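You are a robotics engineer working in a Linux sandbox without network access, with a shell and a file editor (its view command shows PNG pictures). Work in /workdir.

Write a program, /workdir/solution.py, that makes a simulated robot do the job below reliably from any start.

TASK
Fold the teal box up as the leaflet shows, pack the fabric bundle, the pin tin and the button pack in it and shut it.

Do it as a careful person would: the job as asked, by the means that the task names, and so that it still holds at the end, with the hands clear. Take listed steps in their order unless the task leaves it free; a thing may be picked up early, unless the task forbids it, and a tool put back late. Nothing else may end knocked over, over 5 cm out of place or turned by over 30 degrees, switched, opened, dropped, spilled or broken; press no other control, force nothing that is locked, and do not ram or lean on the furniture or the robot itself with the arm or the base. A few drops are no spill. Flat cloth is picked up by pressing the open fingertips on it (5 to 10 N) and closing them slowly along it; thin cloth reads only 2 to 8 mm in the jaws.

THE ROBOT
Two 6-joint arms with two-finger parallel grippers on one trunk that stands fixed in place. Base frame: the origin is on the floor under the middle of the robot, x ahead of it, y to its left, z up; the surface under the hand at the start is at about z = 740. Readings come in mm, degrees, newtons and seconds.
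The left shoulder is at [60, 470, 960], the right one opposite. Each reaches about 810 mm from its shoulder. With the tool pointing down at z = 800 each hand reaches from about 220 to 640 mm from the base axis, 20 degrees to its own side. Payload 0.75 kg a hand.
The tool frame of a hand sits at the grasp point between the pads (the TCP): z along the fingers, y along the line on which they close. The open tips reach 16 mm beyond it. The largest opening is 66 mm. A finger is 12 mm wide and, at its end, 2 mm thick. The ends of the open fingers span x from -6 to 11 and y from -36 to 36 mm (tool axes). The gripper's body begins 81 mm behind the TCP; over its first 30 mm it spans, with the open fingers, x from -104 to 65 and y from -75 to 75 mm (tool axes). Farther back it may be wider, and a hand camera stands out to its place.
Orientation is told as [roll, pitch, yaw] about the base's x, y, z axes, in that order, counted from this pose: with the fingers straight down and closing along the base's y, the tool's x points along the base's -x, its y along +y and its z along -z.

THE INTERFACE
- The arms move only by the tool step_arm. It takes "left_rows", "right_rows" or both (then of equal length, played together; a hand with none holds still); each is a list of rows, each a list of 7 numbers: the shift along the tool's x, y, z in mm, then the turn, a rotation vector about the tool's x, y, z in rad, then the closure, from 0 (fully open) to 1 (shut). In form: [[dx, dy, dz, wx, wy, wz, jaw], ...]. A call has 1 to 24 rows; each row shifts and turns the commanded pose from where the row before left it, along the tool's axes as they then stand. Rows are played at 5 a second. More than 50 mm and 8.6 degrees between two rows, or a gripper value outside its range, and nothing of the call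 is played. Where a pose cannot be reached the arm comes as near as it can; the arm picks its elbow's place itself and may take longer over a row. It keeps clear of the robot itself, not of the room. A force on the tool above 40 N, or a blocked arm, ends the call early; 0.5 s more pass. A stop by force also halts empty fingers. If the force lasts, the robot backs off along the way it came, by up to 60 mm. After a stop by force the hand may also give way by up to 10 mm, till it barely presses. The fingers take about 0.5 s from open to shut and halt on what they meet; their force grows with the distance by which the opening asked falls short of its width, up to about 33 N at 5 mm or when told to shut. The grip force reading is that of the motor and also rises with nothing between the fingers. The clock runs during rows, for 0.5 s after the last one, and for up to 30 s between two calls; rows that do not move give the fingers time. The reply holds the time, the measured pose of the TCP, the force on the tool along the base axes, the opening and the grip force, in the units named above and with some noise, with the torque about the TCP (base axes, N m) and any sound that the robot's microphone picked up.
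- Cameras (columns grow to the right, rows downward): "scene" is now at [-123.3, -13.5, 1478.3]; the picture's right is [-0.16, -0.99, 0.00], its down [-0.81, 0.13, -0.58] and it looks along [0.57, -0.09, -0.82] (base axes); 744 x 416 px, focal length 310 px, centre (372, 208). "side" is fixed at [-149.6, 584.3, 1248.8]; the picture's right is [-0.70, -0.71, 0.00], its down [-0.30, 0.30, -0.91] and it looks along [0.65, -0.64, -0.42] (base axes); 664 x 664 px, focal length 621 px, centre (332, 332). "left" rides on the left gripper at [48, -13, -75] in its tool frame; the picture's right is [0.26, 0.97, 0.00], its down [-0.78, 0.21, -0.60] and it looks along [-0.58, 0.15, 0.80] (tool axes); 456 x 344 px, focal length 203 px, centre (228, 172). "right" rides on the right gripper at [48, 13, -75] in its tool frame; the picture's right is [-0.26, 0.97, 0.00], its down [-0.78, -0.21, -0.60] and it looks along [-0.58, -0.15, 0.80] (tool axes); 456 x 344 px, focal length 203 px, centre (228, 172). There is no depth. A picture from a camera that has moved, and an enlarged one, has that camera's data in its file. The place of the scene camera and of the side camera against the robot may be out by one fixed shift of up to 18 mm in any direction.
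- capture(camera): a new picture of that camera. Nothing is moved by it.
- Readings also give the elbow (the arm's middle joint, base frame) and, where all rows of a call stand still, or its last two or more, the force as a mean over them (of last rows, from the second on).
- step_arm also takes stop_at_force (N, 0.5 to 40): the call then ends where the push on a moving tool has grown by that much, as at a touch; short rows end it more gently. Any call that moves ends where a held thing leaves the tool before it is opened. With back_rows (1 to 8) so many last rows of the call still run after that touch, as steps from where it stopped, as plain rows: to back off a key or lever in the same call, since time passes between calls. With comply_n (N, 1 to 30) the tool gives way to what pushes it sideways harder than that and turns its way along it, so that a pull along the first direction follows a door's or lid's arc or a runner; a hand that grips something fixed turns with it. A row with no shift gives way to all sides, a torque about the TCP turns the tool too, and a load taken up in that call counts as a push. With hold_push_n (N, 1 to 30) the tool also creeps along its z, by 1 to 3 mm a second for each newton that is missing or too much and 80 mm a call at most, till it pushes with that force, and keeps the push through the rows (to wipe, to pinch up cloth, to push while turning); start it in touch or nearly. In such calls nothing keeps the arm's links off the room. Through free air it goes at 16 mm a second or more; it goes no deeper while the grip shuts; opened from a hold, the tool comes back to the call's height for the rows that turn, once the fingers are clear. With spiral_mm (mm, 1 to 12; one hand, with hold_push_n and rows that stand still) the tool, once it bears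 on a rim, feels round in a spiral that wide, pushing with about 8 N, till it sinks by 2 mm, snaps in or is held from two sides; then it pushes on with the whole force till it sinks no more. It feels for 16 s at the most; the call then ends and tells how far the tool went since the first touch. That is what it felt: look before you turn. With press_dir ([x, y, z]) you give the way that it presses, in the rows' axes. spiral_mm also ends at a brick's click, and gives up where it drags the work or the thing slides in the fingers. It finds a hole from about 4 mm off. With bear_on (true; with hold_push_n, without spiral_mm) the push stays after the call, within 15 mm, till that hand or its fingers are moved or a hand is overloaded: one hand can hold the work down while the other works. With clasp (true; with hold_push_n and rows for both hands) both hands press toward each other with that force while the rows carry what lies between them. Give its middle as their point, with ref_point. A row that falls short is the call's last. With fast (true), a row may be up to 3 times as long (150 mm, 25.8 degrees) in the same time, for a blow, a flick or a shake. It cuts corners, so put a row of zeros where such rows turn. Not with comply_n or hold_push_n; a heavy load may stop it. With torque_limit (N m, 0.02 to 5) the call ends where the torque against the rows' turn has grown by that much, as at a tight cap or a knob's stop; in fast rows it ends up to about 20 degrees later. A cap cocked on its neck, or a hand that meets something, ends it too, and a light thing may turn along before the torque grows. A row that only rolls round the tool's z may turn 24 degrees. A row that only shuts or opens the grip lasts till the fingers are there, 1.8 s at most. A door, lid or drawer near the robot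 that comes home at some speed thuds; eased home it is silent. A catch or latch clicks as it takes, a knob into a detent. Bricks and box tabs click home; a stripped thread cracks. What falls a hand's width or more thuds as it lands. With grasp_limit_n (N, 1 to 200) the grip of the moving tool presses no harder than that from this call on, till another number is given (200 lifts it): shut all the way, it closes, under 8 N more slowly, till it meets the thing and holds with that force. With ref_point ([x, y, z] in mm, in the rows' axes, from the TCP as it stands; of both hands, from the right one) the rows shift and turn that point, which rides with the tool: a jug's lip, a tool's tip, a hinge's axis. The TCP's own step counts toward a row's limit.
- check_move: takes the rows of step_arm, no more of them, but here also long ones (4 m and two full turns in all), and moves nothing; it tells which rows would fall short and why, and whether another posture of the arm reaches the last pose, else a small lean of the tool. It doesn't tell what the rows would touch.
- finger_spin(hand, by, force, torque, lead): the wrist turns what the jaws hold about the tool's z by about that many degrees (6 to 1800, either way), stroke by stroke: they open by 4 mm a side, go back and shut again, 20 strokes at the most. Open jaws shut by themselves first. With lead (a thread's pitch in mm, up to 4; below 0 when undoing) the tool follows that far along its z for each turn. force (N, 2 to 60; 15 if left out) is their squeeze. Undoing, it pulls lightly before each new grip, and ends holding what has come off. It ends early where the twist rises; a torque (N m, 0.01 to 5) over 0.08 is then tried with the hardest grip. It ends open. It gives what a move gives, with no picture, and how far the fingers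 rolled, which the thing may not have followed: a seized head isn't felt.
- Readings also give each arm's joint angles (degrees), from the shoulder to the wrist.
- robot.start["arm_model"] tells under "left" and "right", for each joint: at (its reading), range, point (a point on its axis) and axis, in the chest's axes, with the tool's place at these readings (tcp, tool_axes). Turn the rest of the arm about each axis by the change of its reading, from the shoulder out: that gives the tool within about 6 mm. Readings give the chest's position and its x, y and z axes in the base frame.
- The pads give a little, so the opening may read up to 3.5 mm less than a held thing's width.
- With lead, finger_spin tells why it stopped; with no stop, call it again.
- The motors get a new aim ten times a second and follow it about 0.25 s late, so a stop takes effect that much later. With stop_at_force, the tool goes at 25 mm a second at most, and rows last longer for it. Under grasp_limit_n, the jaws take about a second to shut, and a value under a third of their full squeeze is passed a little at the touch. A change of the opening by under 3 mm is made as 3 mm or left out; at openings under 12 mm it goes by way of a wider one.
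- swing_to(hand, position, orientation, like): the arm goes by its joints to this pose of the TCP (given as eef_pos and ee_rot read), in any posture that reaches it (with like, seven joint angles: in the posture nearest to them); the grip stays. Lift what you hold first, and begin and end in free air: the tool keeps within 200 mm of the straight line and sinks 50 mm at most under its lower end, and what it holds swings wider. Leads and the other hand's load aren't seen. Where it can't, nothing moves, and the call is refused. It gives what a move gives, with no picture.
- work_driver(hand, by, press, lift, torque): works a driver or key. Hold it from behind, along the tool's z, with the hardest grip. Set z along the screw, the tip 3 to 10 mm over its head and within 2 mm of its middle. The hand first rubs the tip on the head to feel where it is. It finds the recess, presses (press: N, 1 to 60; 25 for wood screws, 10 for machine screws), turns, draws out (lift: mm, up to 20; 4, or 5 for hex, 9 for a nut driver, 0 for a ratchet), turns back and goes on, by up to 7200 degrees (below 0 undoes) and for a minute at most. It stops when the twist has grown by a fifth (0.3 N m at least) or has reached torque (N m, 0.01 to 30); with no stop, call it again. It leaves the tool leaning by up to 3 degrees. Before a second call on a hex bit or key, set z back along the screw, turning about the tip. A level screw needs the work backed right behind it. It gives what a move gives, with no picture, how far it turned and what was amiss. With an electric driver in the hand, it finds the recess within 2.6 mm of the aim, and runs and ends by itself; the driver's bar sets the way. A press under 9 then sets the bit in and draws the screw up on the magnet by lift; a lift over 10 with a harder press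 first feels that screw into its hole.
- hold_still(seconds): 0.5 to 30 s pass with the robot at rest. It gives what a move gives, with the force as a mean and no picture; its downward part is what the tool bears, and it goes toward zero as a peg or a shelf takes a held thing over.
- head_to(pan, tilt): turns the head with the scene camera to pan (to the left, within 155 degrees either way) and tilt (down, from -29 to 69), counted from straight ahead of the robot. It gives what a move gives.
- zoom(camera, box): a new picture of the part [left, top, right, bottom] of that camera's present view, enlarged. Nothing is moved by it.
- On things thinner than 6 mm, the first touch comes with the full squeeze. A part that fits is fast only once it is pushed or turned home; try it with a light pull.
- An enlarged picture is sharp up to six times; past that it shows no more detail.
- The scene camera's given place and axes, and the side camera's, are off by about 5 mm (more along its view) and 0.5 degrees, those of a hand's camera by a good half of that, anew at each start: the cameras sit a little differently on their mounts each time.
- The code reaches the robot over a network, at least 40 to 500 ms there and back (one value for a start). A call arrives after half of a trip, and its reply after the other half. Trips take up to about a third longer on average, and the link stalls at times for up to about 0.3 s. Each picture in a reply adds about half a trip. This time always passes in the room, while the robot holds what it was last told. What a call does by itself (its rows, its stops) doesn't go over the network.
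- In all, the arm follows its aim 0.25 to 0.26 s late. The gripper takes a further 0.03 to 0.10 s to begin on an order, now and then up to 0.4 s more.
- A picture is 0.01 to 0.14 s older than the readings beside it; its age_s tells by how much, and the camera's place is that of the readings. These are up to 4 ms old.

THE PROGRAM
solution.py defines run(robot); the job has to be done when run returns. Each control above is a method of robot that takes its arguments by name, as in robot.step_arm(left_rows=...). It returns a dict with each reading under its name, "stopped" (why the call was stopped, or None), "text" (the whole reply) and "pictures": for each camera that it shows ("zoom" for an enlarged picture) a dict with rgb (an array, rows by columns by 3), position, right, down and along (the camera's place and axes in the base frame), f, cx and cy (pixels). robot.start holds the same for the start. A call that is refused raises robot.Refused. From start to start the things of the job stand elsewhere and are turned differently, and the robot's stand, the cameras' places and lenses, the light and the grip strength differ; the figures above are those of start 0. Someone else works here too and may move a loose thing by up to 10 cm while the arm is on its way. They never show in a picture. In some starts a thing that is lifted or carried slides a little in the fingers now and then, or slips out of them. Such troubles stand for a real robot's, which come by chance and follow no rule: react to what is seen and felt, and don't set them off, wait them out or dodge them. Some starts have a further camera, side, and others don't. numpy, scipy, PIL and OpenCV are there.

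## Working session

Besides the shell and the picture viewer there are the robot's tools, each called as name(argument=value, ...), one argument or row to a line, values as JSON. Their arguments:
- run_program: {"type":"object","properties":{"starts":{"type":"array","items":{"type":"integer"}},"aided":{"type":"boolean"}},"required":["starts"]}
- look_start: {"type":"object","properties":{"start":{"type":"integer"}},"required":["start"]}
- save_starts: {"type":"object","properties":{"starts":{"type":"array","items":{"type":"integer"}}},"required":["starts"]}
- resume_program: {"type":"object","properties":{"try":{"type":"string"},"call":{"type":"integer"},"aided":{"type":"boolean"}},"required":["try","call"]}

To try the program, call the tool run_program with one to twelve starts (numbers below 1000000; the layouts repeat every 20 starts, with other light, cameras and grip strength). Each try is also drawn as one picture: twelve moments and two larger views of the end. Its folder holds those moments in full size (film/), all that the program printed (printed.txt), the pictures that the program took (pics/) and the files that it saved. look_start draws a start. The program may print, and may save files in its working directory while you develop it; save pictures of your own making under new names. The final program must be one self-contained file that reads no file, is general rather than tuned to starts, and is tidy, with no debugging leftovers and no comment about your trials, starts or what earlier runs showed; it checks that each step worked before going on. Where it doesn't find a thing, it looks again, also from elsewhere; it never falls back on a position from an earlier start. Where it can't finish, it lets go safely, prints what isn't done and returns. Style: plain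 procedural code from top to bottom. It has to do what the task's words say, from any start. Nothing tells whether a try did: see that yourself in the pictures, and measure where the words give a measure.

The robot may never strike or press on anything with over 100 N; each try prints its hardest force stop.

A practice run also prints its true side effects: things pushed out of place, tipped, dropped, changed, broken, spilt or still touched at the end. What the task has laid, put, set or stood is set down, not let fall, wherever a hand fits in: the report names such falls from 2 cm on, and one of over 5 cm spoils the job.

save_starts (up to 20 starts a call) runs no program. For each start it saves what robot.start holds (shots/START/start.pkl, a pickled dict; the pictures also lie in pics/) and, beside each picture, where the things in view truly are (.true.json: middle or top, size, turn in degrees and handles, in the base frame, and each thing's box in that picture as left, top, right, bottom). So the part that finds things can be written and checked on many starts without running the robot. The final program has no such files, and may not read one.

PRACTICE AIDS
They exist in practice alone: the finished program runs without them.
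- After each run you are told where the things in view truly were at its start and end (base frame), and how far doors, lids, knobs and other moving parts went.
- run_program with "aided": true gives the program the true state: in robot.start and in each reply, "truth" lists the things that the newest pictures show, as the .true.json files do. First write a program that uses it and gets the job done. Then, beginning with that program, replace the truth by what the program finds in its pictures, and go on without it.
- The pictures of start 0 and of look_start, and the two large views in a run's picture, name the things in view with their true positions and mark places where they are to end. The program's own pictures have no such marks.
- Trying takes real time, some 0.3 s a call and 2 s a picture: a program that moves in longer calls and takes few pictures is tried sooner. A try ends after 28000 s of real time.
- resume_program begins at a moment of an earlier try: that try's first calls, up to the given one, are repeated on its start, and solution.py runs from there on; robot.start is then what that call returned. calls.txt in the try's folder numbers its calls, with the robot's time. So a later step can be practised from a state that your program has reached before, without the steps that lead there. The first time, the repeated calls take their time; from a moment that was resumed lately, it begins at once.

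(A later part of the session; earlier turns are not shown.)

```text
truly, at the start (base frame, mm): teal box middle [386.0, -42.0, 741.0], turned -145.0 degrees; fabric bundle middle [346.0, 365.0, 749.0], turned -100.0 degrees; teal box inside top [387.0, -43.0, 743.0], turned -145.0 degrees; pin tin middle [524.0, 375.0, 749.0], turned 152.0 degrees; button pack middle [502.0, 291.0, 749.0], turned -73.0 degrees; teal box right front ear middle [234.0, -10.0, 741.0], turned to -0.0 degrees (shut 90.0, open 0.0); teal box front wall middle [322.0, 51.0, 741.0], turned to -0.0 degrees (shut 90.0, open 0.0); teal box right side middle [298.0, -103.0, 741.0], turned to 0.0 degrees (shut 90.0, open 0.0); teal box wall top middle [306.0, 74.0, 741.0], turned to -0.0 degrees (shut 90.0, open 0.0); teal box inner wall middle [290.0, 98.0, 741.0], turned to -0.0 degrees (shut 90.0, open 0.0); teal box left front ear middle [410.0, 112.0, 741.0], turned to -0.0 degrees (shut 90.0, open 0.0); teal box left side middle [474.0, 19.0, 741.0], turned to -0.0 degrees (shut 90.0, open 0.0); teal box right back ear middle [362.0, -194.0, 741.0], turned to 0.0 degrees (shut 90.0, open 0.0); teal box back wall middle [450.0, -134.0, 741.0], turned to -0.0 degrees (shut 90.0, open 0.0); teal box left back ear middle [538.0, -73.0, 741.0], turned to 0.0 degrees (shut 90.0, open 0.0); teal box right lid wing middle [433.0, -280.0, 741.0], turned to 0.0 degrees (shut 90.0, open 0.0)
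truly, at the end (base frame, mm): teal box middle [400.0, 22.0, 741.0], turned -177.0 degrees; fabric bundle middle [398.0, -8.0, 752.0], turned 4.0 degrees; teal box inside top [400.0, 20.0, 743.0], turned -177.0 degrees; pin tin middle [424.0, 51.0, 752.0], turned 92.0 degrees; button pack middle [364.0, 48.0, 752.0], turned 4.0 degrees; folded yellow t-shirt middle [418.0, -603.0, 771.0], turned -89.0 degrees; folded yellow t-shirt middle [416.0, -600.0, 750.0], turned -91.0 degrees; teal box wall top middle [395.0, 105.0, 793.0], turned to 80.5 degrees (shut 90.0, open 0.0); teal box front wall middle [395.0, 108.0, 767.0], turned to 89.5 degrees (shut 90.0, open 0.0); teal box inner wall middle [395.0, 101.0, 768.0], turned to 98.6 degrees (shut 90.0, open 0.0); teal box right front ear middle [343.0, 102.0, 767.0], turned to 89.6 degrees (shut 90.0, open 0.0); teal box lid flap middle [396.0, 97.0, 772.0], turned to 87.5 degrees (shut 90.0, open 0.0); teal box left front ear middle [448.0, 108.0, 767.0], turned to 89.6 degrees (shut 90.0, open 0.0); teal box lid middle [401.0, 15.0, 793.0], turned to 92.2 degrees (shut 90.0, open 0.0); teal box right lid wing middle [324.0, 13.0, 773.0], turned to 92.0 degrees (shut 90.0, open 0.0); teal box right side middle [319.0, 17.0, 767.0], turned to 89.5 degrees (shut 90.0, open 0.0)
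truly, parts that move: teal box right front ear turns from 90 (shut) to 0 (open) degrees: -0 at the start, -17.3 to 147.5 on the way, 89.6 at the end; teal box front wall turns from 90 (shut) to 0 (open) degrees: -0 at the start, -0 to 90.6 on the way, 89.5 at the end; teal box right side turns from 90 (shut) to 0 (open) degrees: 0 at the start, 0 to 142.4 on the way, 89.5 at the end; teal box wall top turns from 90 (shut) to 0 (open) degrees: -0 at the start, -0.1 to 95.9 on the way, 80.5 at the end; teal box inner wall turns from 90 (shut) to 0 (open) degrees: -0 at the start, -0 to 108.8 on the way, 98.6 at the end; teal box left front ear turns from 90 (shut) to 0 (open) degrees: -0 at the start, -2 to 142.5 on the way, 89.6 at the end; teal box left side turns from 90 (shut) to 0 (open) degrees: -0 at the start, -0 to 135.4 on the way, 88.7 at the end; teal box right back ear turns from 90 (shut) to 0 (open) degrees: 0 at the start, -17.3 to 142.6 on the way, 89.4 at the end
Done: find the flat box.
Done: fold up the sides.
Done: fold in the ears.
Done: fold and latch the front wall.
Done: fold the back wall, the wings and the flap.
Done: pack the three things.
Done: shut the lid.

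start 58: the program ran to its end; ended at 1074 s after 518 calls; force stops 0; side effects: none; picture: runs/064_start58/film.png
truly, at the start (base frame, mm): teal box middle [409.0, -43.0, 741.0], turned -152.0 degrees; fabric bundle middle [307.0, 315.0, 749.0], turned 22.0 degrees; teal box inside top [410.0, -44.0, 743.0], turned -152.0 degrees; pin tin middle [412.0, 303.0, 749.0], turned 44.0 degrees; button pack middle [636.0, 315.0, 749.0], turned -13.0 degrees; teal box front wall middle [356.0, 56.0, 741.0], turned to -0.0 degrees (shut 90.0, open 0.0); teal box wall top middle [343.0, 82.0, 741.0], turned to -0.0 degrees (shut 90.0, open 0.0); teal box right side middle [314.0, -93.0, 741.0], turned to -0.0 degrees (shut 90.0, open 0.0); teal box right front ear middle [262.0, 6.0, 741.0], turned to -0.0 degrees (shut 90.0, open 0.0); teal box inner wall middle [330.0, 107.0, 741.0], turned to -0.0 degrees (shut 90.0, open 0.0); teal box left side middle [504.0, 7.0, 741.0], turned to -0.0 degrees (shut 90.0, open 0.0); teal box left front ear middle [451.0, 107.0, 741.0], turned to -0.0 degrees (shut 90.0, open 0.0); teal box back wall middle [462.0, -142.0, 741.0], turned to -0.0 degrees (shut 90.0, open 0.0); teal box right back ear middle [367.0, -192.0, 741.0], turned to 0.0 degrees (shut 90.0, open 0.0); teal box left back ear middle [556.0, -92.0, 741.0], turned to 0.0 degrees (shut 90.0, open 0.0); teal box lid middle [512.0, -237.0, 741.0], turned to 0.0 degrees (shut 90.0, open 0.0)
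truly, at the end (base frame, mm): teal box middle [402.0, 22.0, 741.0], turned -177.0 degrees; fabric bundle middle [399.0, -10.0, 752.0], turned 3.0 degrees; teal box inside top [402.0, 20.0, 743.0], turned -177.0 degrees; pin tin middle [426.0, 50.0, 752.0], turned -27.0 degrees; button pack middle [365.0, 50.0, 752.0], turned 3.0 degrees; folded yellow t-shirt middle [418.0, -653.0, 771.0], turned -89.0 degrees; folded yellow t-shirt middle [416.0, -650.0, 750.0], turned -91.0 degrees; teal box wall top middle [398.0, 105.0, 793.0], turned to 80.0 degrees (shut 90.0, open 0.0); teal box front wall middle [398.0, 109.0, 767.0], turned to 89.5 degrees (shut 90.0, open 0.0); teal box right front ear middle [346.0, 103.0, 767.0], turned to 89.6 degrees (shut 90.0, open 0.0); teal box inner wall middle [398.0, 101.0, 769.0], turned to 99.1 degrees (shut 90.0, open 0.0); teal box lid flap middle [398.0, 97.0, 772.0], turned to 87.4 degrees (shut 90.0, open 0.0); teal box left front ear middle [450.0, 108.0, 767.0], turned to 89.6 degrees (shut 90.0, open 0.0); teal box lid middle [402.0, 15.0, 793.0], turned to 92.3 degrees (shut 90.0, open 0.0); teal box right lid wing middle [326.0, 14.0, 773.0], turned to 91.3 degrees (shut 90.0, open 0.0); teal box right side middle [320.0, 18.0, 767.0], turned to 89.6 degrees (shut 90.0, open 0.0)
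truly, parts that move: teal box front wall turns from 90 (shut) to 0 (open) degrees: -0 at the start, -0 to 90.8 on the way, 89.5 at the end; teal box wall top turns from 90 (shut) to 0 (open) degrees: -0 at the start, -0.1 to 93.6 on the way, 80 at the end; teal box right side turns from 90 (shut) to 0 (open) degrees: -0 at the start, -0 to 142.5 on the way, 89.6 at the end; teal box right front ear turns from 90 (shut) to 0 (open) degrees: -0 at the start, -17.6 to 146.7 on the way, 89.6 at the end; teal box inner wall turns from 90 (shut) to 0 (open) degrees: -0 at the start, -0 to 107.3 on the way, 99.1 at the end; teal box left side turns from 90 (shut) to 0 (open) degrees: -0 at the start, -0 to 134.7 on the way, 88.7 at the end; teal box left front ear turns from 90 (shut) to 0 (open) degrees: -0 at the start, -1.1 to 142.5 on the way, 89.6 at the end; teal box back wall turns from 90 (shut) to 0 (open) degrees: -0 at the start, -2.1 to 90.5 on the way, 87.5 at the end
Done: find the flat box.
Done: fold up the sides.
Done: fold in the ears.
Done: fold and latch the front wall.
Done: fold the back wall, the wings and the flap.
Done: pack the three things.
Done: shut the lid.
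```

```bash
cd /workdir && cat runs/064_start44/printed.txt | head -50 && cat runs/064_start44/calls.txt | head -150 && wc -l dev/*.py | tail -40
```

```text
Done: find the flat box.
Done: fold up the sides.
Done: fold in the ears.
Done: fold and latch the front wall.
A step failed and is taken up again: the far wing hasn't turned with the fingers
Done: fold the back wall, the wings and the flap.
A step failed and is taken up again: the pin tin is no longer under the fingers
Done: pack the three things.
A step failed and is taken up again: stopped in row 6 (right hand): the force on the tool passed its limit at 40 N (the readings are from after the stop); the commanded pose is now the measured one
A step failed and is taken up again: stopped in row 6 (right hand): the force on the tool passed its limit at 40 N (the readings are from after the stop); the commanded pose is now the measured one
A step failed and is taken up again: stopped in row 5 (right hand): the force on the tool passed its limit at 40 N (the readings are from after the stop); the commanded pose is now the measured one
Stopped, as the lid doesn't go in. Not done: shut the lid.
1 4.3 s step_arm
2 5.7 s head_to
3 5.9 s capture
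4 6.4 s zoom
5 9.9 s step_arm
6 10.9 s step_arm
7 13.0 s step_arm
8 16.5 s step_arm
9 17.4 s step_arm
10 18.3 s step_arm
11 20.4 s step_arm
12 23.1 s step_arm
13 23.3 s capture
14 23.8 s zoom
15 26.6 s step_arm
16 26.8 s capture
17 30.6 s step_arm
18 30.7 s capture
19 33.8 s step_arm
20 33.9 s capture
21 38.0 s step_arm
22 38.1 s capture
23 40.4 s step_arm
24 40.5 s capture
25 43.5 s step_arm
26 43.7 s capture
27 46.6 s step_arm
28 46.7 s capture
29 50.9 s step_arm
30 51.1 s capture
31 54.1 s step_arm
32 54.3 s capture
33 54.8 s zoom
34 58.1 s step_arm
35 58.4 s capture
36 61.2 s step_arm
37 61.3 s capture
38 65.6 s step_arm
39 65.7 s capture
40 69.8 s step_arm
41 70.0 s capture
42 73.0 s step_arm
43 73.2 s capture
44 76.6 s step_arm
45 76.8 s capture
46 80.6 s step_arm
47 80.7 s capture
48 84.1 s step_arm
49 84.3 s capture
50 86.7 s step_arm
51 86.9 s capture
52 87.4 s zoom
53 88.3 s capture
54 88.8 s zoom
55 91.8 s step_arm
56 92.9 s step_arm
57 95.0 s step_arm
58 96.7 s step_arm
59 97.8 s step_arm
60 98.7 s step_arm
61 100.7 s step_arm
62 103.4 s step_arm
63 103.6 s capture
64 104.0 s zoom
65 104.3 s zoom
66 104.6 s zoom
67 104.9 s zoom
68 111.4 s step_arm
69 112.9 s step_arm
70 114.4 s step_arm
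71 115.5 s step_arm
72 116.6 s step_arm
73 117.7 s step_arm
74 118.8 s step_arm
75 121.2 s step_arm
76 122.5 s step_arm
77 124.8 s step_arm
78 129.1 s step_arm
79 131.8 s hold_still
80 135.8 s step_arm
81 138.8 s step_arm
82 144.2 s step_arm
83 145.7 s step_arm
84 145.9 s zoom
85 146.2 s zoom
86 146.4 s zoom
87 153.8 s step_arm
88 155.2 s step_arm
89 156.7 s step_arm
90 157.8 s step_arm
91 158.9 s step_arm
92 159.9 s step_arm
93 161.0 s step_arm
94 163.1 s step_arm
95 164.4 s step_arm
96 166.7 s step_arm
97 171.0 s step_arm
98 173.6 s hold_still
99 177.7 s step_arm
100 180.6 s step_arm
101 186.6 s step_arm
102 188.1 s step_arm
103 188.2 s zoom
104 188.5 s zoom
105 188.8 s zoom
106 195.9 s step_arm
107 197.3 s step_arm
108 198.9 s step_arm
109 200.0 s step_arm
110 201.1 s step_arm
111 202.2 s step_arm
112 203.2 s step_arm
113 205.4 s step_arm
114 206.9 s step_arm
115 212.0 s step_arm
116 219.7 s hold_still
117 221.6 s step_arm
118 224.3 s step_arm
119 229.8 s step_arm
120 231.2 s step_arm
121 231.3 s zoom
122 231.6 s zoom
123 231.8 s zoom
124 239.2 s step_arm
125 240.8 s step_arm
126 242.2 s step_arm
127 243.3 s step_arm
128 244.4 s step_arm
129 245.5 s step_arm
130 247.7 s step_arm
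131 249.7 s step_arm
132 254.6 s step_arm
133 262.3 s hold_still
134 264.1 s step_arm
135 266.8 s step_arm
136 272.4 s step_arm
137 273.6 s step_arm
138 273.8 s zoom
139 274.0 s zoom
140 274.3 s zoom
141 281.3 s step_arm
142 283.1 s step_arm
143 284.5 s step_arm
144 285.6 s step_arm
145 286.7 s step_arm
146 287.8 s step_arm
147 288.9 s step_arm
148 290.9 s step_arm
149 296.5 s step_arm
150 297.6 s step_arm
    73 dev/e33.py
    39 dev/e34.py
    25 dev/e4.py
     7 dev/e5.py
    20 dev/e6.py
    32 dev/e7.py
     6 dev/e8.py
    24 dev/e9.py
    10 dev/f1.py
    11 dev/f2.py
    60 dev/fake.py
   627 dev/fold.py
    93 dev/fold_old.py
    12 dev/g1.py
    20 dev/g2.py
     8 dev/g3.py
    14 dev/g4.py
    16 dev/g5.py
     5 dev/g6.py
     5 dev/g7.py
    48 dev/geo.py
    22 dev/kin.py
    43 dev/lib0.py
     6 dev/lidx.py
   306 dev/look.py
    19 dev/main.py
    18 dev/olddata.py
   300 dev/pack.py
    18 dev/rect.py
    15 dev/t1.py
     8 dev/te.py
    15 dev/ti.py
    17 dev/tp.py
    14 dev/tr.py
   214 dev/track.py
    28 dev/tt.py
    13 dev/tv.py
    24 dev/tw.py
    46 dev/vis.py
  3496 total
```

```bash
cd /workdir && cat dev/fold.py
```

```text
# ---------------------------------------------------------------- hands on the box

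SIDES = {1: "near", -1: "far"}
ENDS = {-1: "front", 1: "back"}
SIDE_HINGE = 81.5
WALL = 51.0
FRONT_HINGE = -86.6
FRONT_LENGTH = 106.4
SANDWICH = -83.3
LID_HINGE = 137.4
LID_LENGTH = 163.4
WING_HINGE = 77.2
EAR_IN = 74
LATCHED = {"front": 90, "top": 81, "inner": 99, "near side": 89, "far side": 89, "near front ear": 90, "far front ear": 90}
FRONT_SPOT = np.array([400.0, 5.0, np.radians(195)])
LID_SPOT = np.array([400.0, 15.0, np.radians(182)])


def on_box(*p):
    return state["box"][0] + state["box"][1] @ np.array(p, float)


def along_box(*v):
    return state["box"][1] @ np.array(v, float)


def folded(name):
    return state["fold"].get(name, 0.0)


def tool_on_box(lean_x, lean_y, across):
    """Tool axes whose top leans toward the box's +x and +y by these angles; the fingers close along `across`."""
    return axes(along_box(-np.tan(np.radians(lean_x)), -np.tan(np.radians(lean_y)), -1), along_box(*across))


def finger_at(point, R, gap, outward, depth=0):
    """The station that has the inner face of the finger on the `outward` side at `point`, `depth` above its end."""
    side = np.sign(R[:, 1] @ outward)
    return point - side * R[:, 1] * (gap / 2 + 0.07 * depth) + depth * R[:, 2], R, gap


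def lifted(station, by):
    return station[0] + [0, 0, by], *station[1:3]


def pushing(station, *force):
    return *station[:3], along_box(*force)


def aloft(hand, station, height, least=0):
    """A station `height` over the table above the given one, drawn in where the arm would be stretched out."""
    p, R, gap = lifted(station, max(least, TABLE + height - station[0][2]))
    return p + unit((SHOULDER[hand] - p) * [1, 1, 0]) * max(0, wrist_reach(hand, p, R) - 580), R, gap


def come_over(above=8, within=1.5, height=115, **stations):
    """Brings hands by a high way to `above` over their stations."""
    move(**{hand: aloft(hand, s, height, above) for hand, s in stations.items()}, swing=True, speed=45)
    move(**{hand: lifted(s, above) for hand, s in stations.items()}, within=within)


def park(*hands, height=120):
    """Takes the load off the hands, lifts them straight up and takes them out of the scene camera's way."""
    here = {hand: (*tip(hand), state[hand]["gap"]) for hand in hands}
    move(**{hand: [s, aloft(hand, s, height, 10)] for hand, s in here.items()}, speed=25)
    move(**{hand: rest_station(hand) for hand in hands}, swing=True, speed=45)


def pin_station(hand, x, y, lean_x, lean_y, gap=6):
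    return on_box(x, y, CARD + 1.5), tool_on_box(lean_x, lean_y, (1 if hand == "left" else -1, 0, 0)), gap


def hold_down(hand, station, force=18, sideways=0):
    """Presses the box onto the table, less hard after each stop for force in this step; returns the force."""
    force *= 0.85 ** state["force_stops"]
    state["holder"] = hand
    move(**{hand: [station, pushing(station, sideways, 0, -force)]}, speed=8)
    return force


def wait(seconds):
    note(robot.hold_still(seconds=seconds))


def let_go(hand, gap=36):
    p, R = tip(hand)
    move(**{hand: [(p, R, state[hand]["gap"])] + [(p, R, gap)] * 2}, grasp_limit_n=200)


def withdraw():
    """Loosens each grip, draws the fingers back along themselves and takes the hand away; the one that holds the box goes last."""
    state["carrying"] = False
    for _ in range(4):
        try:
            for hand in sorted(HANDS, key=lambda hand: hand == state["holder"]):
                if not at_rest(hand):
                    let_go(hand, min(OPENING, state["reply"][hand + "_width"] + 14))
                    p, R = tip(hand)
                    move(**{hand: (p - 55 * R[:, 2], R, state[hand]["gap"])}, speed=12)
                    park(hand, height=150)
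            return
        except Trouble:
            continue


def repeat_until(done, step, what, tries=3):
    """Does a step until it has worked; after a mishap it takes the hands away and looks at the whole box anew."""
    state["force_stops"] = 0
    for _ in range(tries):
        if done():
            return
        try:
            step()
        except Trouble as trouble:
            debug(f"MISHAP {trouble}"[:90])
            state["force_stops"] += "force" in str(trouble)
            print(f"A step failed and is taken up again: {trouble}")
            withdraw()
            locate(*state["loose"])
    if not done():
        raise Trouble(what)


# ---------------------------------------------------------------- sides and ears

def side_of(side):
    return SIDES[side] + " side"


def tip_up(side):
    """Pins the opposite side panel and tips the blank up by this side's edge, so that the pinned crease takes a set."""
    keep_at_spot(14)
    hand, other, y, lean, grip, top = ("right", "left", 0, 0, 5, 38) if side > 0 else ("left", "right", -20, -27, 3, 46)
    R = tool_on_box(side * 9, lean, (-1, 0, 0))
    low = 0.4 - 5 * sind(lean)
    raised = WALL * sind(max(folded(side_of(side)), 0))
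    depth = np.clip(raised - low, 0, 12)
    span = np.array([2 * SIDE_HINGE + np.sqrt(WALL ** 2 - raised ** 2), max(raised, low)])

    def edge(angle, inward=0, up=0, out=0):
        x, z = rz(np.radians(angle))[:2, :2] @ (span + [out, 0])
        station = finger_at(on_box(side * (x - SIDE_HINGE), y, z), R, 50, along_box(side, 0, 0), depth)
        return pushing(station, -side * (inward * cosd(angle) + up * sind(angle)), 0, up * cosd(angle) - inward * sind(angle))

    pin = pin_station(other, -side * 90, y, *((-8, -28) if side > 0 else (16, 8)))
    come_over(within=1, **{hand: edge(0, out=10), other: pin})
    force = hold_down(other, pin, 20)
    down = -3.0 * (depth < 12)
    move(**{hand: edge(0, 0, down, 10)}, speed=4)
    move(**{hand: [edge(0, grip / 2, down), edge(0, grip, down / 2)], other: pushing(pin, side * grip * 0.7, 0, -force)}, speed=3)
    move(**{hand: [edge(3, grip, 0.5)] + [edge(a, grip, 1.5) for a in np.linspace(12, top, 4)]}, speed=9)
    debug("tipped")
    wait(2)
    move(**{hand: [edge(top - 15, grip / 2), edge(top / 3, 1), edge(2, 1), edge(2, out=14)], other: pushing(pin, 0, 0, -force)}, speed=10)
    park(*HANDS)
    locate("near side", "far side")


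def fold_side(side):
    """Gets a finger under the raised edge of a side and folds it well past upright, for it springs back."""
    keep_at_spot(20)
    hand, other, y, lean = ("right", "left", 10, 15) if side > 0 else ("left", "right", -20, -28)
    R = tool_on_box(side * 10, lean, (-1, 0, 0))
    name, start = side_of(side), folded(side_of(side))
    first = np.clip(WALL * sind(start) - 0.4 - 5 * sind(abs(lean)), 0, 14)

    def against(angle, force=1.0, out=0):
        depth = np.interp(angle, [35, 60, 70, 90], [first, 14, 14, 0])
        point = on_box(*on_panel(name, {name: angle}, (side * np.interp(angle, [70, 90], [132.5, 116.5]), y, 0)))
        station = finger_at(point + along_box(side * out, 0, 0), R, 30 + 2 * out, along_box(side, 0, 0), depth)
        return pushing(station, -side * force * sind(max(angle, 60)), 0, force * cosd(max(angle, 60)))

    pin = pin_station(other, -35, -30, 0, -30) if side > 0 else pin_station(other, 50, -5, 15, 22)
    come_over(within=1, **{hand: against(start, 0, 10), other: pin})
    hold_down(other, pin, 16, side)
    move(**{hand: [pushing(against(start, 0, 10), 0, 0, -1), pushing(against(start), -side * 2, 0, -1)]}, speed=4)
    move(**{hand: [against(a, 2 if a < 50 else 1) for a in np.linspace(start + 10, 150, 9)]}, speed=6)
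    debug("side")
    wait(7)
    move(**{hand: [against(110, 0), against(85, 0), lifted(against(80, 0), 30)]}, speed=15)
    park(*HANDS)
    locate("near side", "far side", expect={name: 80})


def raise_sides():
    repeat_until(lambda: folded("far side") > 5, lambda: tip_up(1), "the far side can't be lifted", 5)
    repeat_until(lambda: folded("near side") > 5, lambda: tip_up(-1), "the near side can't be lifted", 4)
    for side in (-1, 1):
        repeat_until(lambda: folded(side_of(side)) > 70, lambda: fold_side(side), f"the {side_of(side)} isn't up")


def ear_of(side, end):
    return f"{SIDES[side]} {ENDS[end]} ear"


def ear_station(side, end, angle):
    """The outer finger low against an ear that is folded by `angle`."""
    ear = ear_of(side, end)
    R = tool_on_box(0 if end < 0 else 5, end * 22, (-1, 0, 0))
    point = on_box(*on_panel(ear, {side_of(side): 86, ear: angle}, (side * 96, end * 125, 0)))
    point = point + along_box(0, end * 5 * min(angle / 20, 1), 0)
    return pushing(finger_at(point, R, 30, along_box(side, 0, 0)), -0.5 * side * cosd(angle), -0.5 * end * sind(angle), 0)


def fold_ears(end):
    """Sweeps those ears of one end that aren't in yet well past square, while the other hand holds the floor."""
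    keep_at_spot(30)
    hand, other = ("left", "right") if end < 0 else ("right", "left")
    pin = pin_station(other, 0, 22, 0, 22, 46) if end < 0 else pin_station(other, 0, -30, 0, -25, 46)
    come_over(**{other: pin})
    hold_down(other, pin)
    for side in SIDES:
        if folded(ear_of(side, end)) < EAR_IN:
            wide = finger_at(on_box(side * 114, end * 124, 17), ear_station(side, end, 0)[1], 54, along_box(side, 0, 0))
            come_over(48, 3, 90, **{hand: wide})
            move(**{hand: [wide] + [ear_station(side, end, a) for a in (0, 25, 50, 75, 100, 120, 141)]}, speed=7)
            wait(5)
            move(**{hand: [ear_station(side, end, a)[:3] for a in (105, 70)] + [lifted(ear_station(side, end, 65), 60)]}, speed=15)
    park(*HANDS)
    ears = [ear_of(side, end) for side in SIDES]
    locate("near side", "far side", *[ear_of(side, end) for side in SIDES for end in ENDS], expect=dict.fromkeys(ears, 82))


def tuck_ears():
    for end in (1, -1, 1):
        repeat_until(lambda: min(folded(ear_of(side, end)) for side in SIDES) >= EAR_IN, lambda: fold_ears(end),
                     f"the {ENDS[end]} ears aren't in")


# ---------------------------------------------------------------- the front wall

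def near_wall_station(gap=0, x=SIDE_HINGE):
    return on_box(x, 30, 28), tool_on_box(0, 20, (-1, 0, 0)), gap


def pinch_near_wall():
    keep_at_spot(90)
    x = SIDE_HINGE + 26 / np.tan(np.radians(np.clip(folded("near side"), 60, 90)))
    come_over(50, 2, right=near_wall_station(50, x + 3))
    move(right=[near_wall_station(50, x + 3), near_wall_station(24, x)], speed=12, within=1.5)
    move(right=[near_wall_station(0, x)] * 4, grasp_limit_n=20)
    move(right=near_wall_station(), speed=3, within=1)
    if not 0.5 < state["reply"]["right_width"] < 8:
        raise Trouble("the near side isn't between the fingers")


def hold_tray():
    """Slides the tray by its near side to where the front is folded and holds it down there; returns the right hand's station.

    The slide ends toward the front, so that the joints' friction helps to bear the left hand's push."""
    if at_rest("right"):
        pinch_near_wall()
    state["box"] = blank_frame(FRONT_SPOT)
    held = near_wall_station()
    move(right=[goal("right")[:3], (held[0] + along_box(0, 10, 0), *held[1:]), held], speed=5, swivel=3)
    hold_down("right", held, 20)
    locate("near side", expect={"near side": 90})
    return held


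def raise_front():
    """Lifts the tray's front off the table, gets a finger under the front panels and folds them upright."""
    held = hold_tray()
    R = tool_on_box(0, -40, (0, -1, 0))

    def under(point, depth=0):
        return finger_at(point, R, OPENING, along_box(0, -1, 0), depth)

    def against(angle, force=0.6):
        depth = np.interp(angle, [46, 60], [16, 0])
        length = FRONT_LENGTH - np.interp(angle, [46, 60], [0, 20])
        point = on_box(*on_panel("front", {"front": angle}, (25, FRONT_HINGE - length, 0)))
        return pushing(under(point, depth), 0, force * sind(angle), force * cosd(angle))

    come_over(6, left=under(on_box(25, -206, 7)))
    move(right=(held[0] + [0, 0, 14], turn(along_box(np.radians(-5), 0, 0)) @ held[1], 0), speed=3, within=1.5)
    debug("lifted")
    move(left=[under(on_box(25, -206, 7)), under(on_box(25, -181, 7))], speed=5)
    move(left=against(10, 0), right=[held, pushing(held, 0, 0, -20)], speed=3)
    debug("lowered")
    move(left=[against(a) for a in (20, 33, 46, 60, 75, 89)], speed=7)
    debug("front up")
    wait(4)
    move(left=[against(60, 0), under(on_box(25, -175, 120))], speed=15)
    park("left", height=150)
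    locate("front", "top", "inner", "near side", "far side", expect={"front": 42, "near side": 90})


def roll_over():
    """Folds the wall top over the ears, with both sides held upright, and the inner wall down against the front wall."""
    held = hold_tray()

    def finger(x, y, z, gap, force=(0, 0, 0), lean=(-28, -24), roll=0):
        across = (-cosd(roll), -sind(roll), 0)
        return pushing(finger_at(on_box(x, y, z), tool_on_box(*lean, across), gap, -along_box(*across)), *force)

    press = (0, 0, -1.5)
    come_over(0, 2, 130, left=finger(-50, -180, 56, 66))
    move(left=[finger(-50, -140, 58, 66, (0, 0.5, 0)), finger(-50, -110, 71, 66, (0, 0.7, 0)), finger(-48, -93, 71, 66, (0, 1.2, 0))],
         right=pushing(held, -2.5, -2.2, -20), speed=5)
    debug("wall up")
    move(left=[finger(-23, -91, 70, 64, (1, 1.2, 0))] * 2, speed=4)
    debug("side in")
    move(left=[finger(-23, -70, 66, 64, (1, 1, -1)), finger(-23, -60, 58, 64, (1, 0.5, -2))], speed=3)
    debug("top over")
    locate("top", "inner", expect={"front": 91, "top": 35, "near side": 92, "far side": 92, "near front ear": 90, "far front ear": 90})
    if folded("top") + folded("inner") < 40:
        raise Trouble("the wall top doesn't fold")
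    move(left=[finger(-38, -60, 56, 66, press), finger(-38, -60, 54, 66, press, (-24, -22), 10), finger(-44, -60, 54, 66, press, (-18, -18), 45),
               finger(-44, -60, 52, 56, press, (-8, -12), 90)], right=pushing(held, 0, -1, -20), speed=5)
    debug("rolled")
    move(left=[finger(-44, -57, 42, 44, press, (-6, -10), 90), finger(-44, -56, 34, 36, press, (-6, -6), 90),
               finger(-44, -56, 20, 34, press, (-6, -2), 90), finger(-44, -56, 6, 33, (0, 0, -1), (-6, 0), 90)], speed=4)
    debug("floor")
    move(left=[finger(-44, -64, 6, 25, lean=(-6, 0), roll=90), finger(-44, -72, 6, 17, lean=(-6, 0), roll=90)], speed=2)
    squeeze_walls()


def squeeze_walls():
    """Squeezes the inner wall against the front wall, so that its tabs stand over their slots, then holds it lightly."""
    station = (on_box(-44, SANDWICH, 6), tool_on_box(-6, 0, (0, -1, 0)), 0)
    for force in (18, 28, 28):
        move(left=[station] * 6, grasp_limit_n=force)
        debug(f"squeezed {force}")
        if state["reply"]["left_width"] < 11:
            move(left=[pushing(station, 0, 0, -3)] * 2, grasp_limit_n=6)
            return
    raise Trouble("the inner wall doesn't come upright")


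def press_tabs_home():
    state["holder"] = "left"
    let_go("right")
    park("right")
    locate("front", "top", "inner", "near side", "far side", expect={"front": 90, "top": 75, "inner": 103, "near side": 90, "far side": 89})
    top = (on_box(62, SANDWICH + 1, 54), tool_on_box(22, 16, (1, 0, 0)), 2)
    move(right=(on_box(85, 30, 110), *top[1:]), swing=True)
    come_over(12, 1, 95, right=top)
    clicks = state["clicks"]
    for most in (22, 27, 27):
        move(right=[top] + [pushing(top, 0, 0, -force) for force in (8, *np.linspace(12, most, 6), most, most, most, 10, 0)], speed=3)
        debug(f"press {most}")
        if state["clicks"] >= clicks + 2:
            break
    park("right", height=100)
    let_go("left", 40)
    park("left")
    locate("front", "top", "inner", "near side", "far side", expect=LATCHED)


def latched():
    """Unless the tabs hold it, the front wall springs back."""
    return folded("front") > 84 and folded("top") + folded("inner") > 140


def close_front():
    repeat_until(lambda: folded("front") > 20, raise_front, "the front wall can't be raised")
    repeat_until(latched, lambda: (roll_over(), press_tabs_home()), "the front wall isn't latched", 4)
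    state["fold"].update(LATCHED)
    state["loose"] = [name for name in CREASES if name not in LATCHED]


# ---------------------------------------------------------------- back wall, wings and flap

def on_lid(x, length, above=0, back=None, lid=None):
    """A point `length` from the lid's crease and `above` its middle plane, on the side that ends up inside."""
    angles = {"back": folded("back") if back is None else back, "lid": folded("lid") if lid is None else lid}
    return on_box(*on_panel("lid", angles, (x, LID_HINGE + length, CARD / 2 + above)))


def tool_on_lid(rise, skew=0, roll=0):
    """Tool axes that point down along a panel rising by `rise` and close across its faces."""
    up, face = along_box(0, cosd(rise), sind(rise)), along_box(0, -sind(rise), cosd(rise))
    return turn(up * np.radians(roll)) @ axes(-cosd(skew) * up - sind(skew) * along_box(1, 0, 0), face)


def locate_lid(*more, expect={}):
    locate("back", "lid", "flap", "near back ear", "far back ear", *more, expect=expect)


def front_wall_station(box, gap=0, tilt=0):
    """The left fingers round the finished front wall of a box, tipped by `tilt` about its front edge."""
    origin, B = box
    T, edge = rx(np.radians(tilt)), np.array([0, -88.0, 0])
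    return origin + B @ (edge + T @ ([0, SANDWICH, 14] - edge)), B @ T @ axes([0, 0, -1], (0, -1, 0)), gap


def pinch_front_wall():
    state["holder"] = "left"
    come_over(60, left=front_wall_station(state["box"], 40))
    move(left=[front_wall_station(state["box"], 40), front_wall_station(state["box"], 22)], speed=12, within=1)
    move(left=[front_wall_station(state["box"])] * 4, grasp_limit_n=20)
    if not 4 < state["reply"]["left_width"] < 18:
        raise Trouble("the front wall isn't between the fingers")
    move(left=front_wall_station(blank_frame(LID_SPOT)), speed=8, swivel=3, within=1.5)
    state["box"] = blank_frame(LID_SPOT)


def lift_lid():
    """Tips the tray so that the lid leaves the table, and sets it down again with a finger under the lid."""
    def hook(y, z):
        return finger_at(on_box(0, y, z), tool_on_box(0, 48, (0, -1, 0)), 60, along_box(0, 1, 0))

    pinch_front_wall()
    move(left=front_wall_station(state["box"], tilt=18), speed=4, swivel=4, within=1.5)
    debug("tilted")
    move(right=hook(385, 70), swing=True)
    move(right=[hook(372, 10), hook(318, 10), hook(315, 50)], speed=10)
    move(left=pushing(front_wall_station(state["box"]), 0, 0, -10), speed=4)
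    debug("down")
    move(right=[hook(300, 90), hook(268, 118), hook(236, 137)], speed=10)
    wait(2)
    debug("hooked")
    move(right=[hook(272, 112), hook(305, 85), hook(330, 45), hook(385, 45)], speed=15)
    let_go("left")
    park(*HANDS)
    locate_lid(expect={"back": 8, "lid": 18})


def pin_tray():
    if not at_rest("left"):
        return
    pin = pin_station("left", 0, 35, 0, -32, OPENING)
    come_over(8, 2, left=pin)
    hold_down("left", pin, 20)


def reach_for_lid(station):
    """Brings the right hand to a station beyond the lid's end by a way that stays behind the lid."""
    move(right=(station[0] + along_box(0, 40, 40), *station[1:3]), swing=True)
    move(right=station, within=3)


def leave_lid():
    p, R = tip("right")
    move(right=(p + along_box(0, 30, 30), R, state["right"]["gap"]))
    move(right=rest_station("right"), swing=True, speed=45)


def raise_back():
    """Pinches the lid and pulls it up taut, which folds the back wall rather than the lid's weaker crease."""
    pin_tray()
    back, lid = folded("back"), folded("lid")

    def grip(back, lid, gap=0, pull=0, length=150):
        station = on_lid(0, length, 0, back, lid), tool_on_lid(max(back + lid, 24), 16), gap
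        return pushing(station, 0, pull * cosd(back + lid), pull * sind(back + lid))

    reach_for_lid(grip(back, lid, 56, length=228))
    move(right=[grip(back, lid, 50), grip(back, lid, 14)], speed=15, within=2)
    move(right=[grip(back, lid)] * 3, grasp_limit_n=200)
    move(right=[grip(b, 12, pull=4) for b in np.linspace(back + 15, 91, 4)], speed=10)
    debug("back up")
    wait(4)
    move(right=[grip(70, 15), grip(48, 18), grip(48, 18, 50), grip(42, 18, 50)], speed=12)
    move(right=grip(42, 18, 56, length=228), speed=20)
    leave_lid()
    locate_lid(expect={"back": 38, "lid": 15})


def wing_of(side):
    return SIDES[side] + " wing"


def roll_wing(side):
    """Pinches a wing and turns it about its crease."""
    pin_tray()
    rise = folded("back") + folded("lid")
    start = folded(wing_of(side))

    def wing(angle, gap=0, length=126, out=32):
        return on_lid(side * (WING_HINGE + out * cosd(angle)), length, out * sind(angle)), tool_on_lid(rise, side * 27 * (max(angle, 0) / 132) ** 1.5, -side * angle), gap

    reach_for_lid(wing(start, 50, 225, 40))
    move(right=[wing(start, 50, 160, 40), wing(start, 30)], speed=25, within=2)
    move(right=[wing(start)] * 4, grasp_limit_n=8)
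    move(right=[wing(a) for a in np.linspace(start, 132, 6)], speed=6)
    debug("wing rolled")
    wait(5)
    move(right=[wing(108), wing(88), wing(83, 20), wing(78, 20), wing(78, 20, 165), wing(78, 20, 225)], speed=15, grasp_limit_n=200)
    leave_lid()
    locate_lid(wing_of(side), expect={wing_of(side): 72})


def close_wing(side):
    """Lifts the lid a little on one finger and shuts the half-folded wing onto it with the other, like a book."""
    if folded(wing_of(side)) < 74:
        roll_wing(side)
    pin_tray()
    back, lid, start = folded("back"), folded("lid"), folded(wing_of(side))
    if start < 50:
        raise Trouble(f"the {wing_of(side)} hasn't turned with the fingers")

    def jaws(rear, roll, skew, gap, lift=0, length=120):
        out, above = rear + rz(np.radians(-roll))[:2, :2] @ [5, gap / 2]
        point = on_lid(side * (WING_HINGE + out), length, above, back + lift / 2, lid + lift / 2)
        return point, tool_on_lid(back + lid + lift, side * skew, side * roll), gap

    def book(angle, gap=0):
        roll = min(50, 90 - angle / 2)
        out, above = rz(np.radians(angle))[:2, :2] @ [np.interp(angle, [75, 110], [35, 30]), -CARD / 2]
        width = (above + CARD / 2) / cosd(roll)
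        return jaws((out - width * sind(roll), -CARD / 2), roll, min(25, 0.8 * roll), max(gap, width), max(7, 48 - back - lid))

    beyond, around = (jaws((-24, -19), 60, 8, OPENING, 0, length) for length in (225, 120))
    reach_for_lid(beyond)
    move(right=around, speed=20, within=2)
    debug("round wing")
    move(right=[book(start, OPENING)] + [book(angle) for angle in np.linspace(start, 161, 6)], speed=5, swivel=4, grasp_limit_n=12)
    debug("swept")
    wait(4)
    move(right=[book(130, 40), book(100, OPENING), around, beyond], speed=15, swivel=4, grasp_limit_n=200)
    leave_lid()
    locate_lid(wing_of(side), expect={wing_of(side): 92})


def fold_flap():
    pin_tray()
    rise, start = folded("back") + folded("lid"), folded("flap")

    def flap(angle, gap=0, out=26):
        return on_lid(0, LID_LENGTH + out * cosd(angle), out * sind(angle)), tool_on_lid(rise + angle, 15 + 25 * (angle / 120) ** 2), gap

    reach_for_lid(flap(start, 50, 70))
    move(right=flap(start, 30), speed=20, within=2)
    move(right=[flap(start)] * 4, grasp_limit_n=8)
    move(right=[flap(a) for a in np.linspace(start, 120, 5)], speed=6)
    debug("flap")
    wait(4)
    move(right=[flap(95), flap(78), flap(73, 20), flap(68, 24), flap(68, 24, 70)], speed=15, grasp_limit_n=200)
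    move(right=lifted(goal("right"), 40))
    leave_lid()
    locate_lid(expect={"flap": 67})


def prepare_lid():
    repeat_until(lambda: folded("back") + folded("lid") > 17, lift_lid, "the lid can't be lifted off the table")
    repeat_until(lambda: folded("back") > 22, raise_back, "the back wall can't be raised")
    for side in SIDES:
        repeat_until(lambda: folded(wing_of(side)) > 83, lambda: close_wing(side), f"the {wing_of(side)} doesn't stay folded", 4)
    repeat_until(lambda: folded("flap") > 55, fold_flap, "the flap doesn't stay folded")
    park("left")
    locate_lid()


# ---------------------------------------------------------------- shutting

def cradle(ajar, force, back_off=0):
    """The lower right finger behind the upright back wall, the upper one on the lid, which is `ajar` degrees open."""
    rise = np.degrees(np.arccos((1.5 - 1.5 * sind(ajar) + 16.4 * cosd(ajar)) / 64)) - ajar
    return behind(on_box(0, 89 + back_off, 36), rise, 64, -1, force)


def behind(point, rise, gap, finger, force=0):
    return pushing(finger_at(point, tool_on_box(0, 90 - rise, (0, -1, 0)), gap, along_box(0, 0, finger)), 0, -force, 0)


def cradle_lid():
    """Pushes the back wall upright and the lid over the tray, while the left fingers keep the tray from sliding."""
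    state["holder"] = "left"
    back, lid = folded("back"), max(folded("lid"), 38 - folded("back"))
    R = tool_on_box(0, -45, (0, -1, 0))
    come_over(0, 3, 95, left=(on_box(0, -105, 44), R, 0))
    move(left=(on_box(0, -90.5, 44), R, 0), speed=10, within=1)
    first = behind(on_lid(0, 75, -14, back, lid), 18, 14, 1) if lid < 30 else cradle(55, 0, 75)
    move(right=(first[0] + along_box(0, 130, 60), *first[1:3]), swing=True)
    move(right=[(first[0] + along_box(0, 70, 0), *first[1:3]), first], within=3)
    steps = zip(np.linspace(back, 90, 4)[1:3], (66, 58), (20, 22), (44, 64))
    debug("behind")
    if lid < 30:
        move(right=[behind(on_lid(0, length, -2.5, b, lid + 2), rise, gap, 1, 0.4) for b, length, rise, gap in steps], speed=7)
    debug("risen")
    move(right=[cradle(ajar, 0.8) for ajar in np.linspace(60 if lid < 30 else 50, 28, 4)], speed=6, swivel=3)
    debug("cradled")
    move(right=cradle(28, 0.3), left=[(on_box(0, -120, 70), R, 0), (on_box(0, -135, 130), R, 0)])


def shut_lid():
    """One left finger pushes the flap in; the other leads the lid down, and goes on alone once the flap is behind the wall."""
    def on_flap(ajar, angle, lean, force=0, out=0):
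        point = on_panel("flap", {"back": 90, "lid": 90 - ajar, "flap": angle}, (0, LID_HINGE + LID_LENGTH + 22, -out))
        return pushing(finger_at(on_box(*point), tool_on_box(0, -lean, (0, -1, 0)), 38, along_box(0, -1, 0)), 0, force * cosd(20), -force * sind(20))

    cradle_lid()
    flap = folded("flap")
    move(left=on_flap(31, flap, 30, out=14), within=1.5)
    debug("at flap")
    move(right=[cradle(28, 0.3), cradle(28, 1.5), cradle(28, 2), cradle(28, 2)],
         left=[on_flap(31, flap, 30), on_flap(31, flap + 7, 30, 1.5), on_flap(30, 90, 25, 2), on_flap(28, 102, 14, 2)], speed=4, swivel=3)
    debug("flap in")
    move(left=[on_flap(22, 102, 15, 2), on_flap(16, 100, 21, 2), on_flap(11, 98, 26, 2)], speed=4, swivel=3)
    debug("lowered")
    move(right=cradle(28, 0.8), left=[on_shut_lid(10, 12, 40), on_shut_lid(10, 12, 60), pushing(on_shut_lid(0, 12, 60), 0, 0, -4)], speed=4, swivel=4)
    debug("pressed")
    move(right=cradle(28, 0, 50))
    park(*HANDS)
    locate("back", "lid", expect={"back": 88, "lid": 92, "flap": 88})


def on_shut_lid(ajar, lean, gap):
    return finger_at(on_lid(0, 130, -CARD / 2, 90, 90 - ajar), tool_on_box(0, -lean, (0, -1, 0)), gap, along_box(0, 1, 0))


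def press_lid():
    come_over(0, 2, 120, left=on_shut_lid(25, 20, 0))
    move(left=[on_shut_lid(10, 20, 0), pushing(on_shut_lid(0, 20, 0), 0, 0, -6)], speed=5)
    debug("pressed")
    park("left")
    locate("back", "lid", expect={"back": 88, "lid": 92})


def close_box():
    repeat_until(lambda: folded("back") > 80 and folded("lid") > 70, shut_lid, "the lid doesn't go in")
    repeat_until(lambda: folded("back") + folded("lid") > 177, press_lid, "the lid isn't quite shut")
    if min(folded(name) for name in ("flap", "near wing", "far wing")) < 60:
        raise Trouble("the flap or a wing sticks out")


def keep_at_spot(within):
    """Slides the box back to where both hands reach it, if it has strayed."""
    for _ in range(3):
        if off_spot(box_place()) < within:
            return
        drag_blank(box_place())
        locate(expect_place=SPOT)
    raise Trouble("the box can't be slid to where both hands reach it")
```

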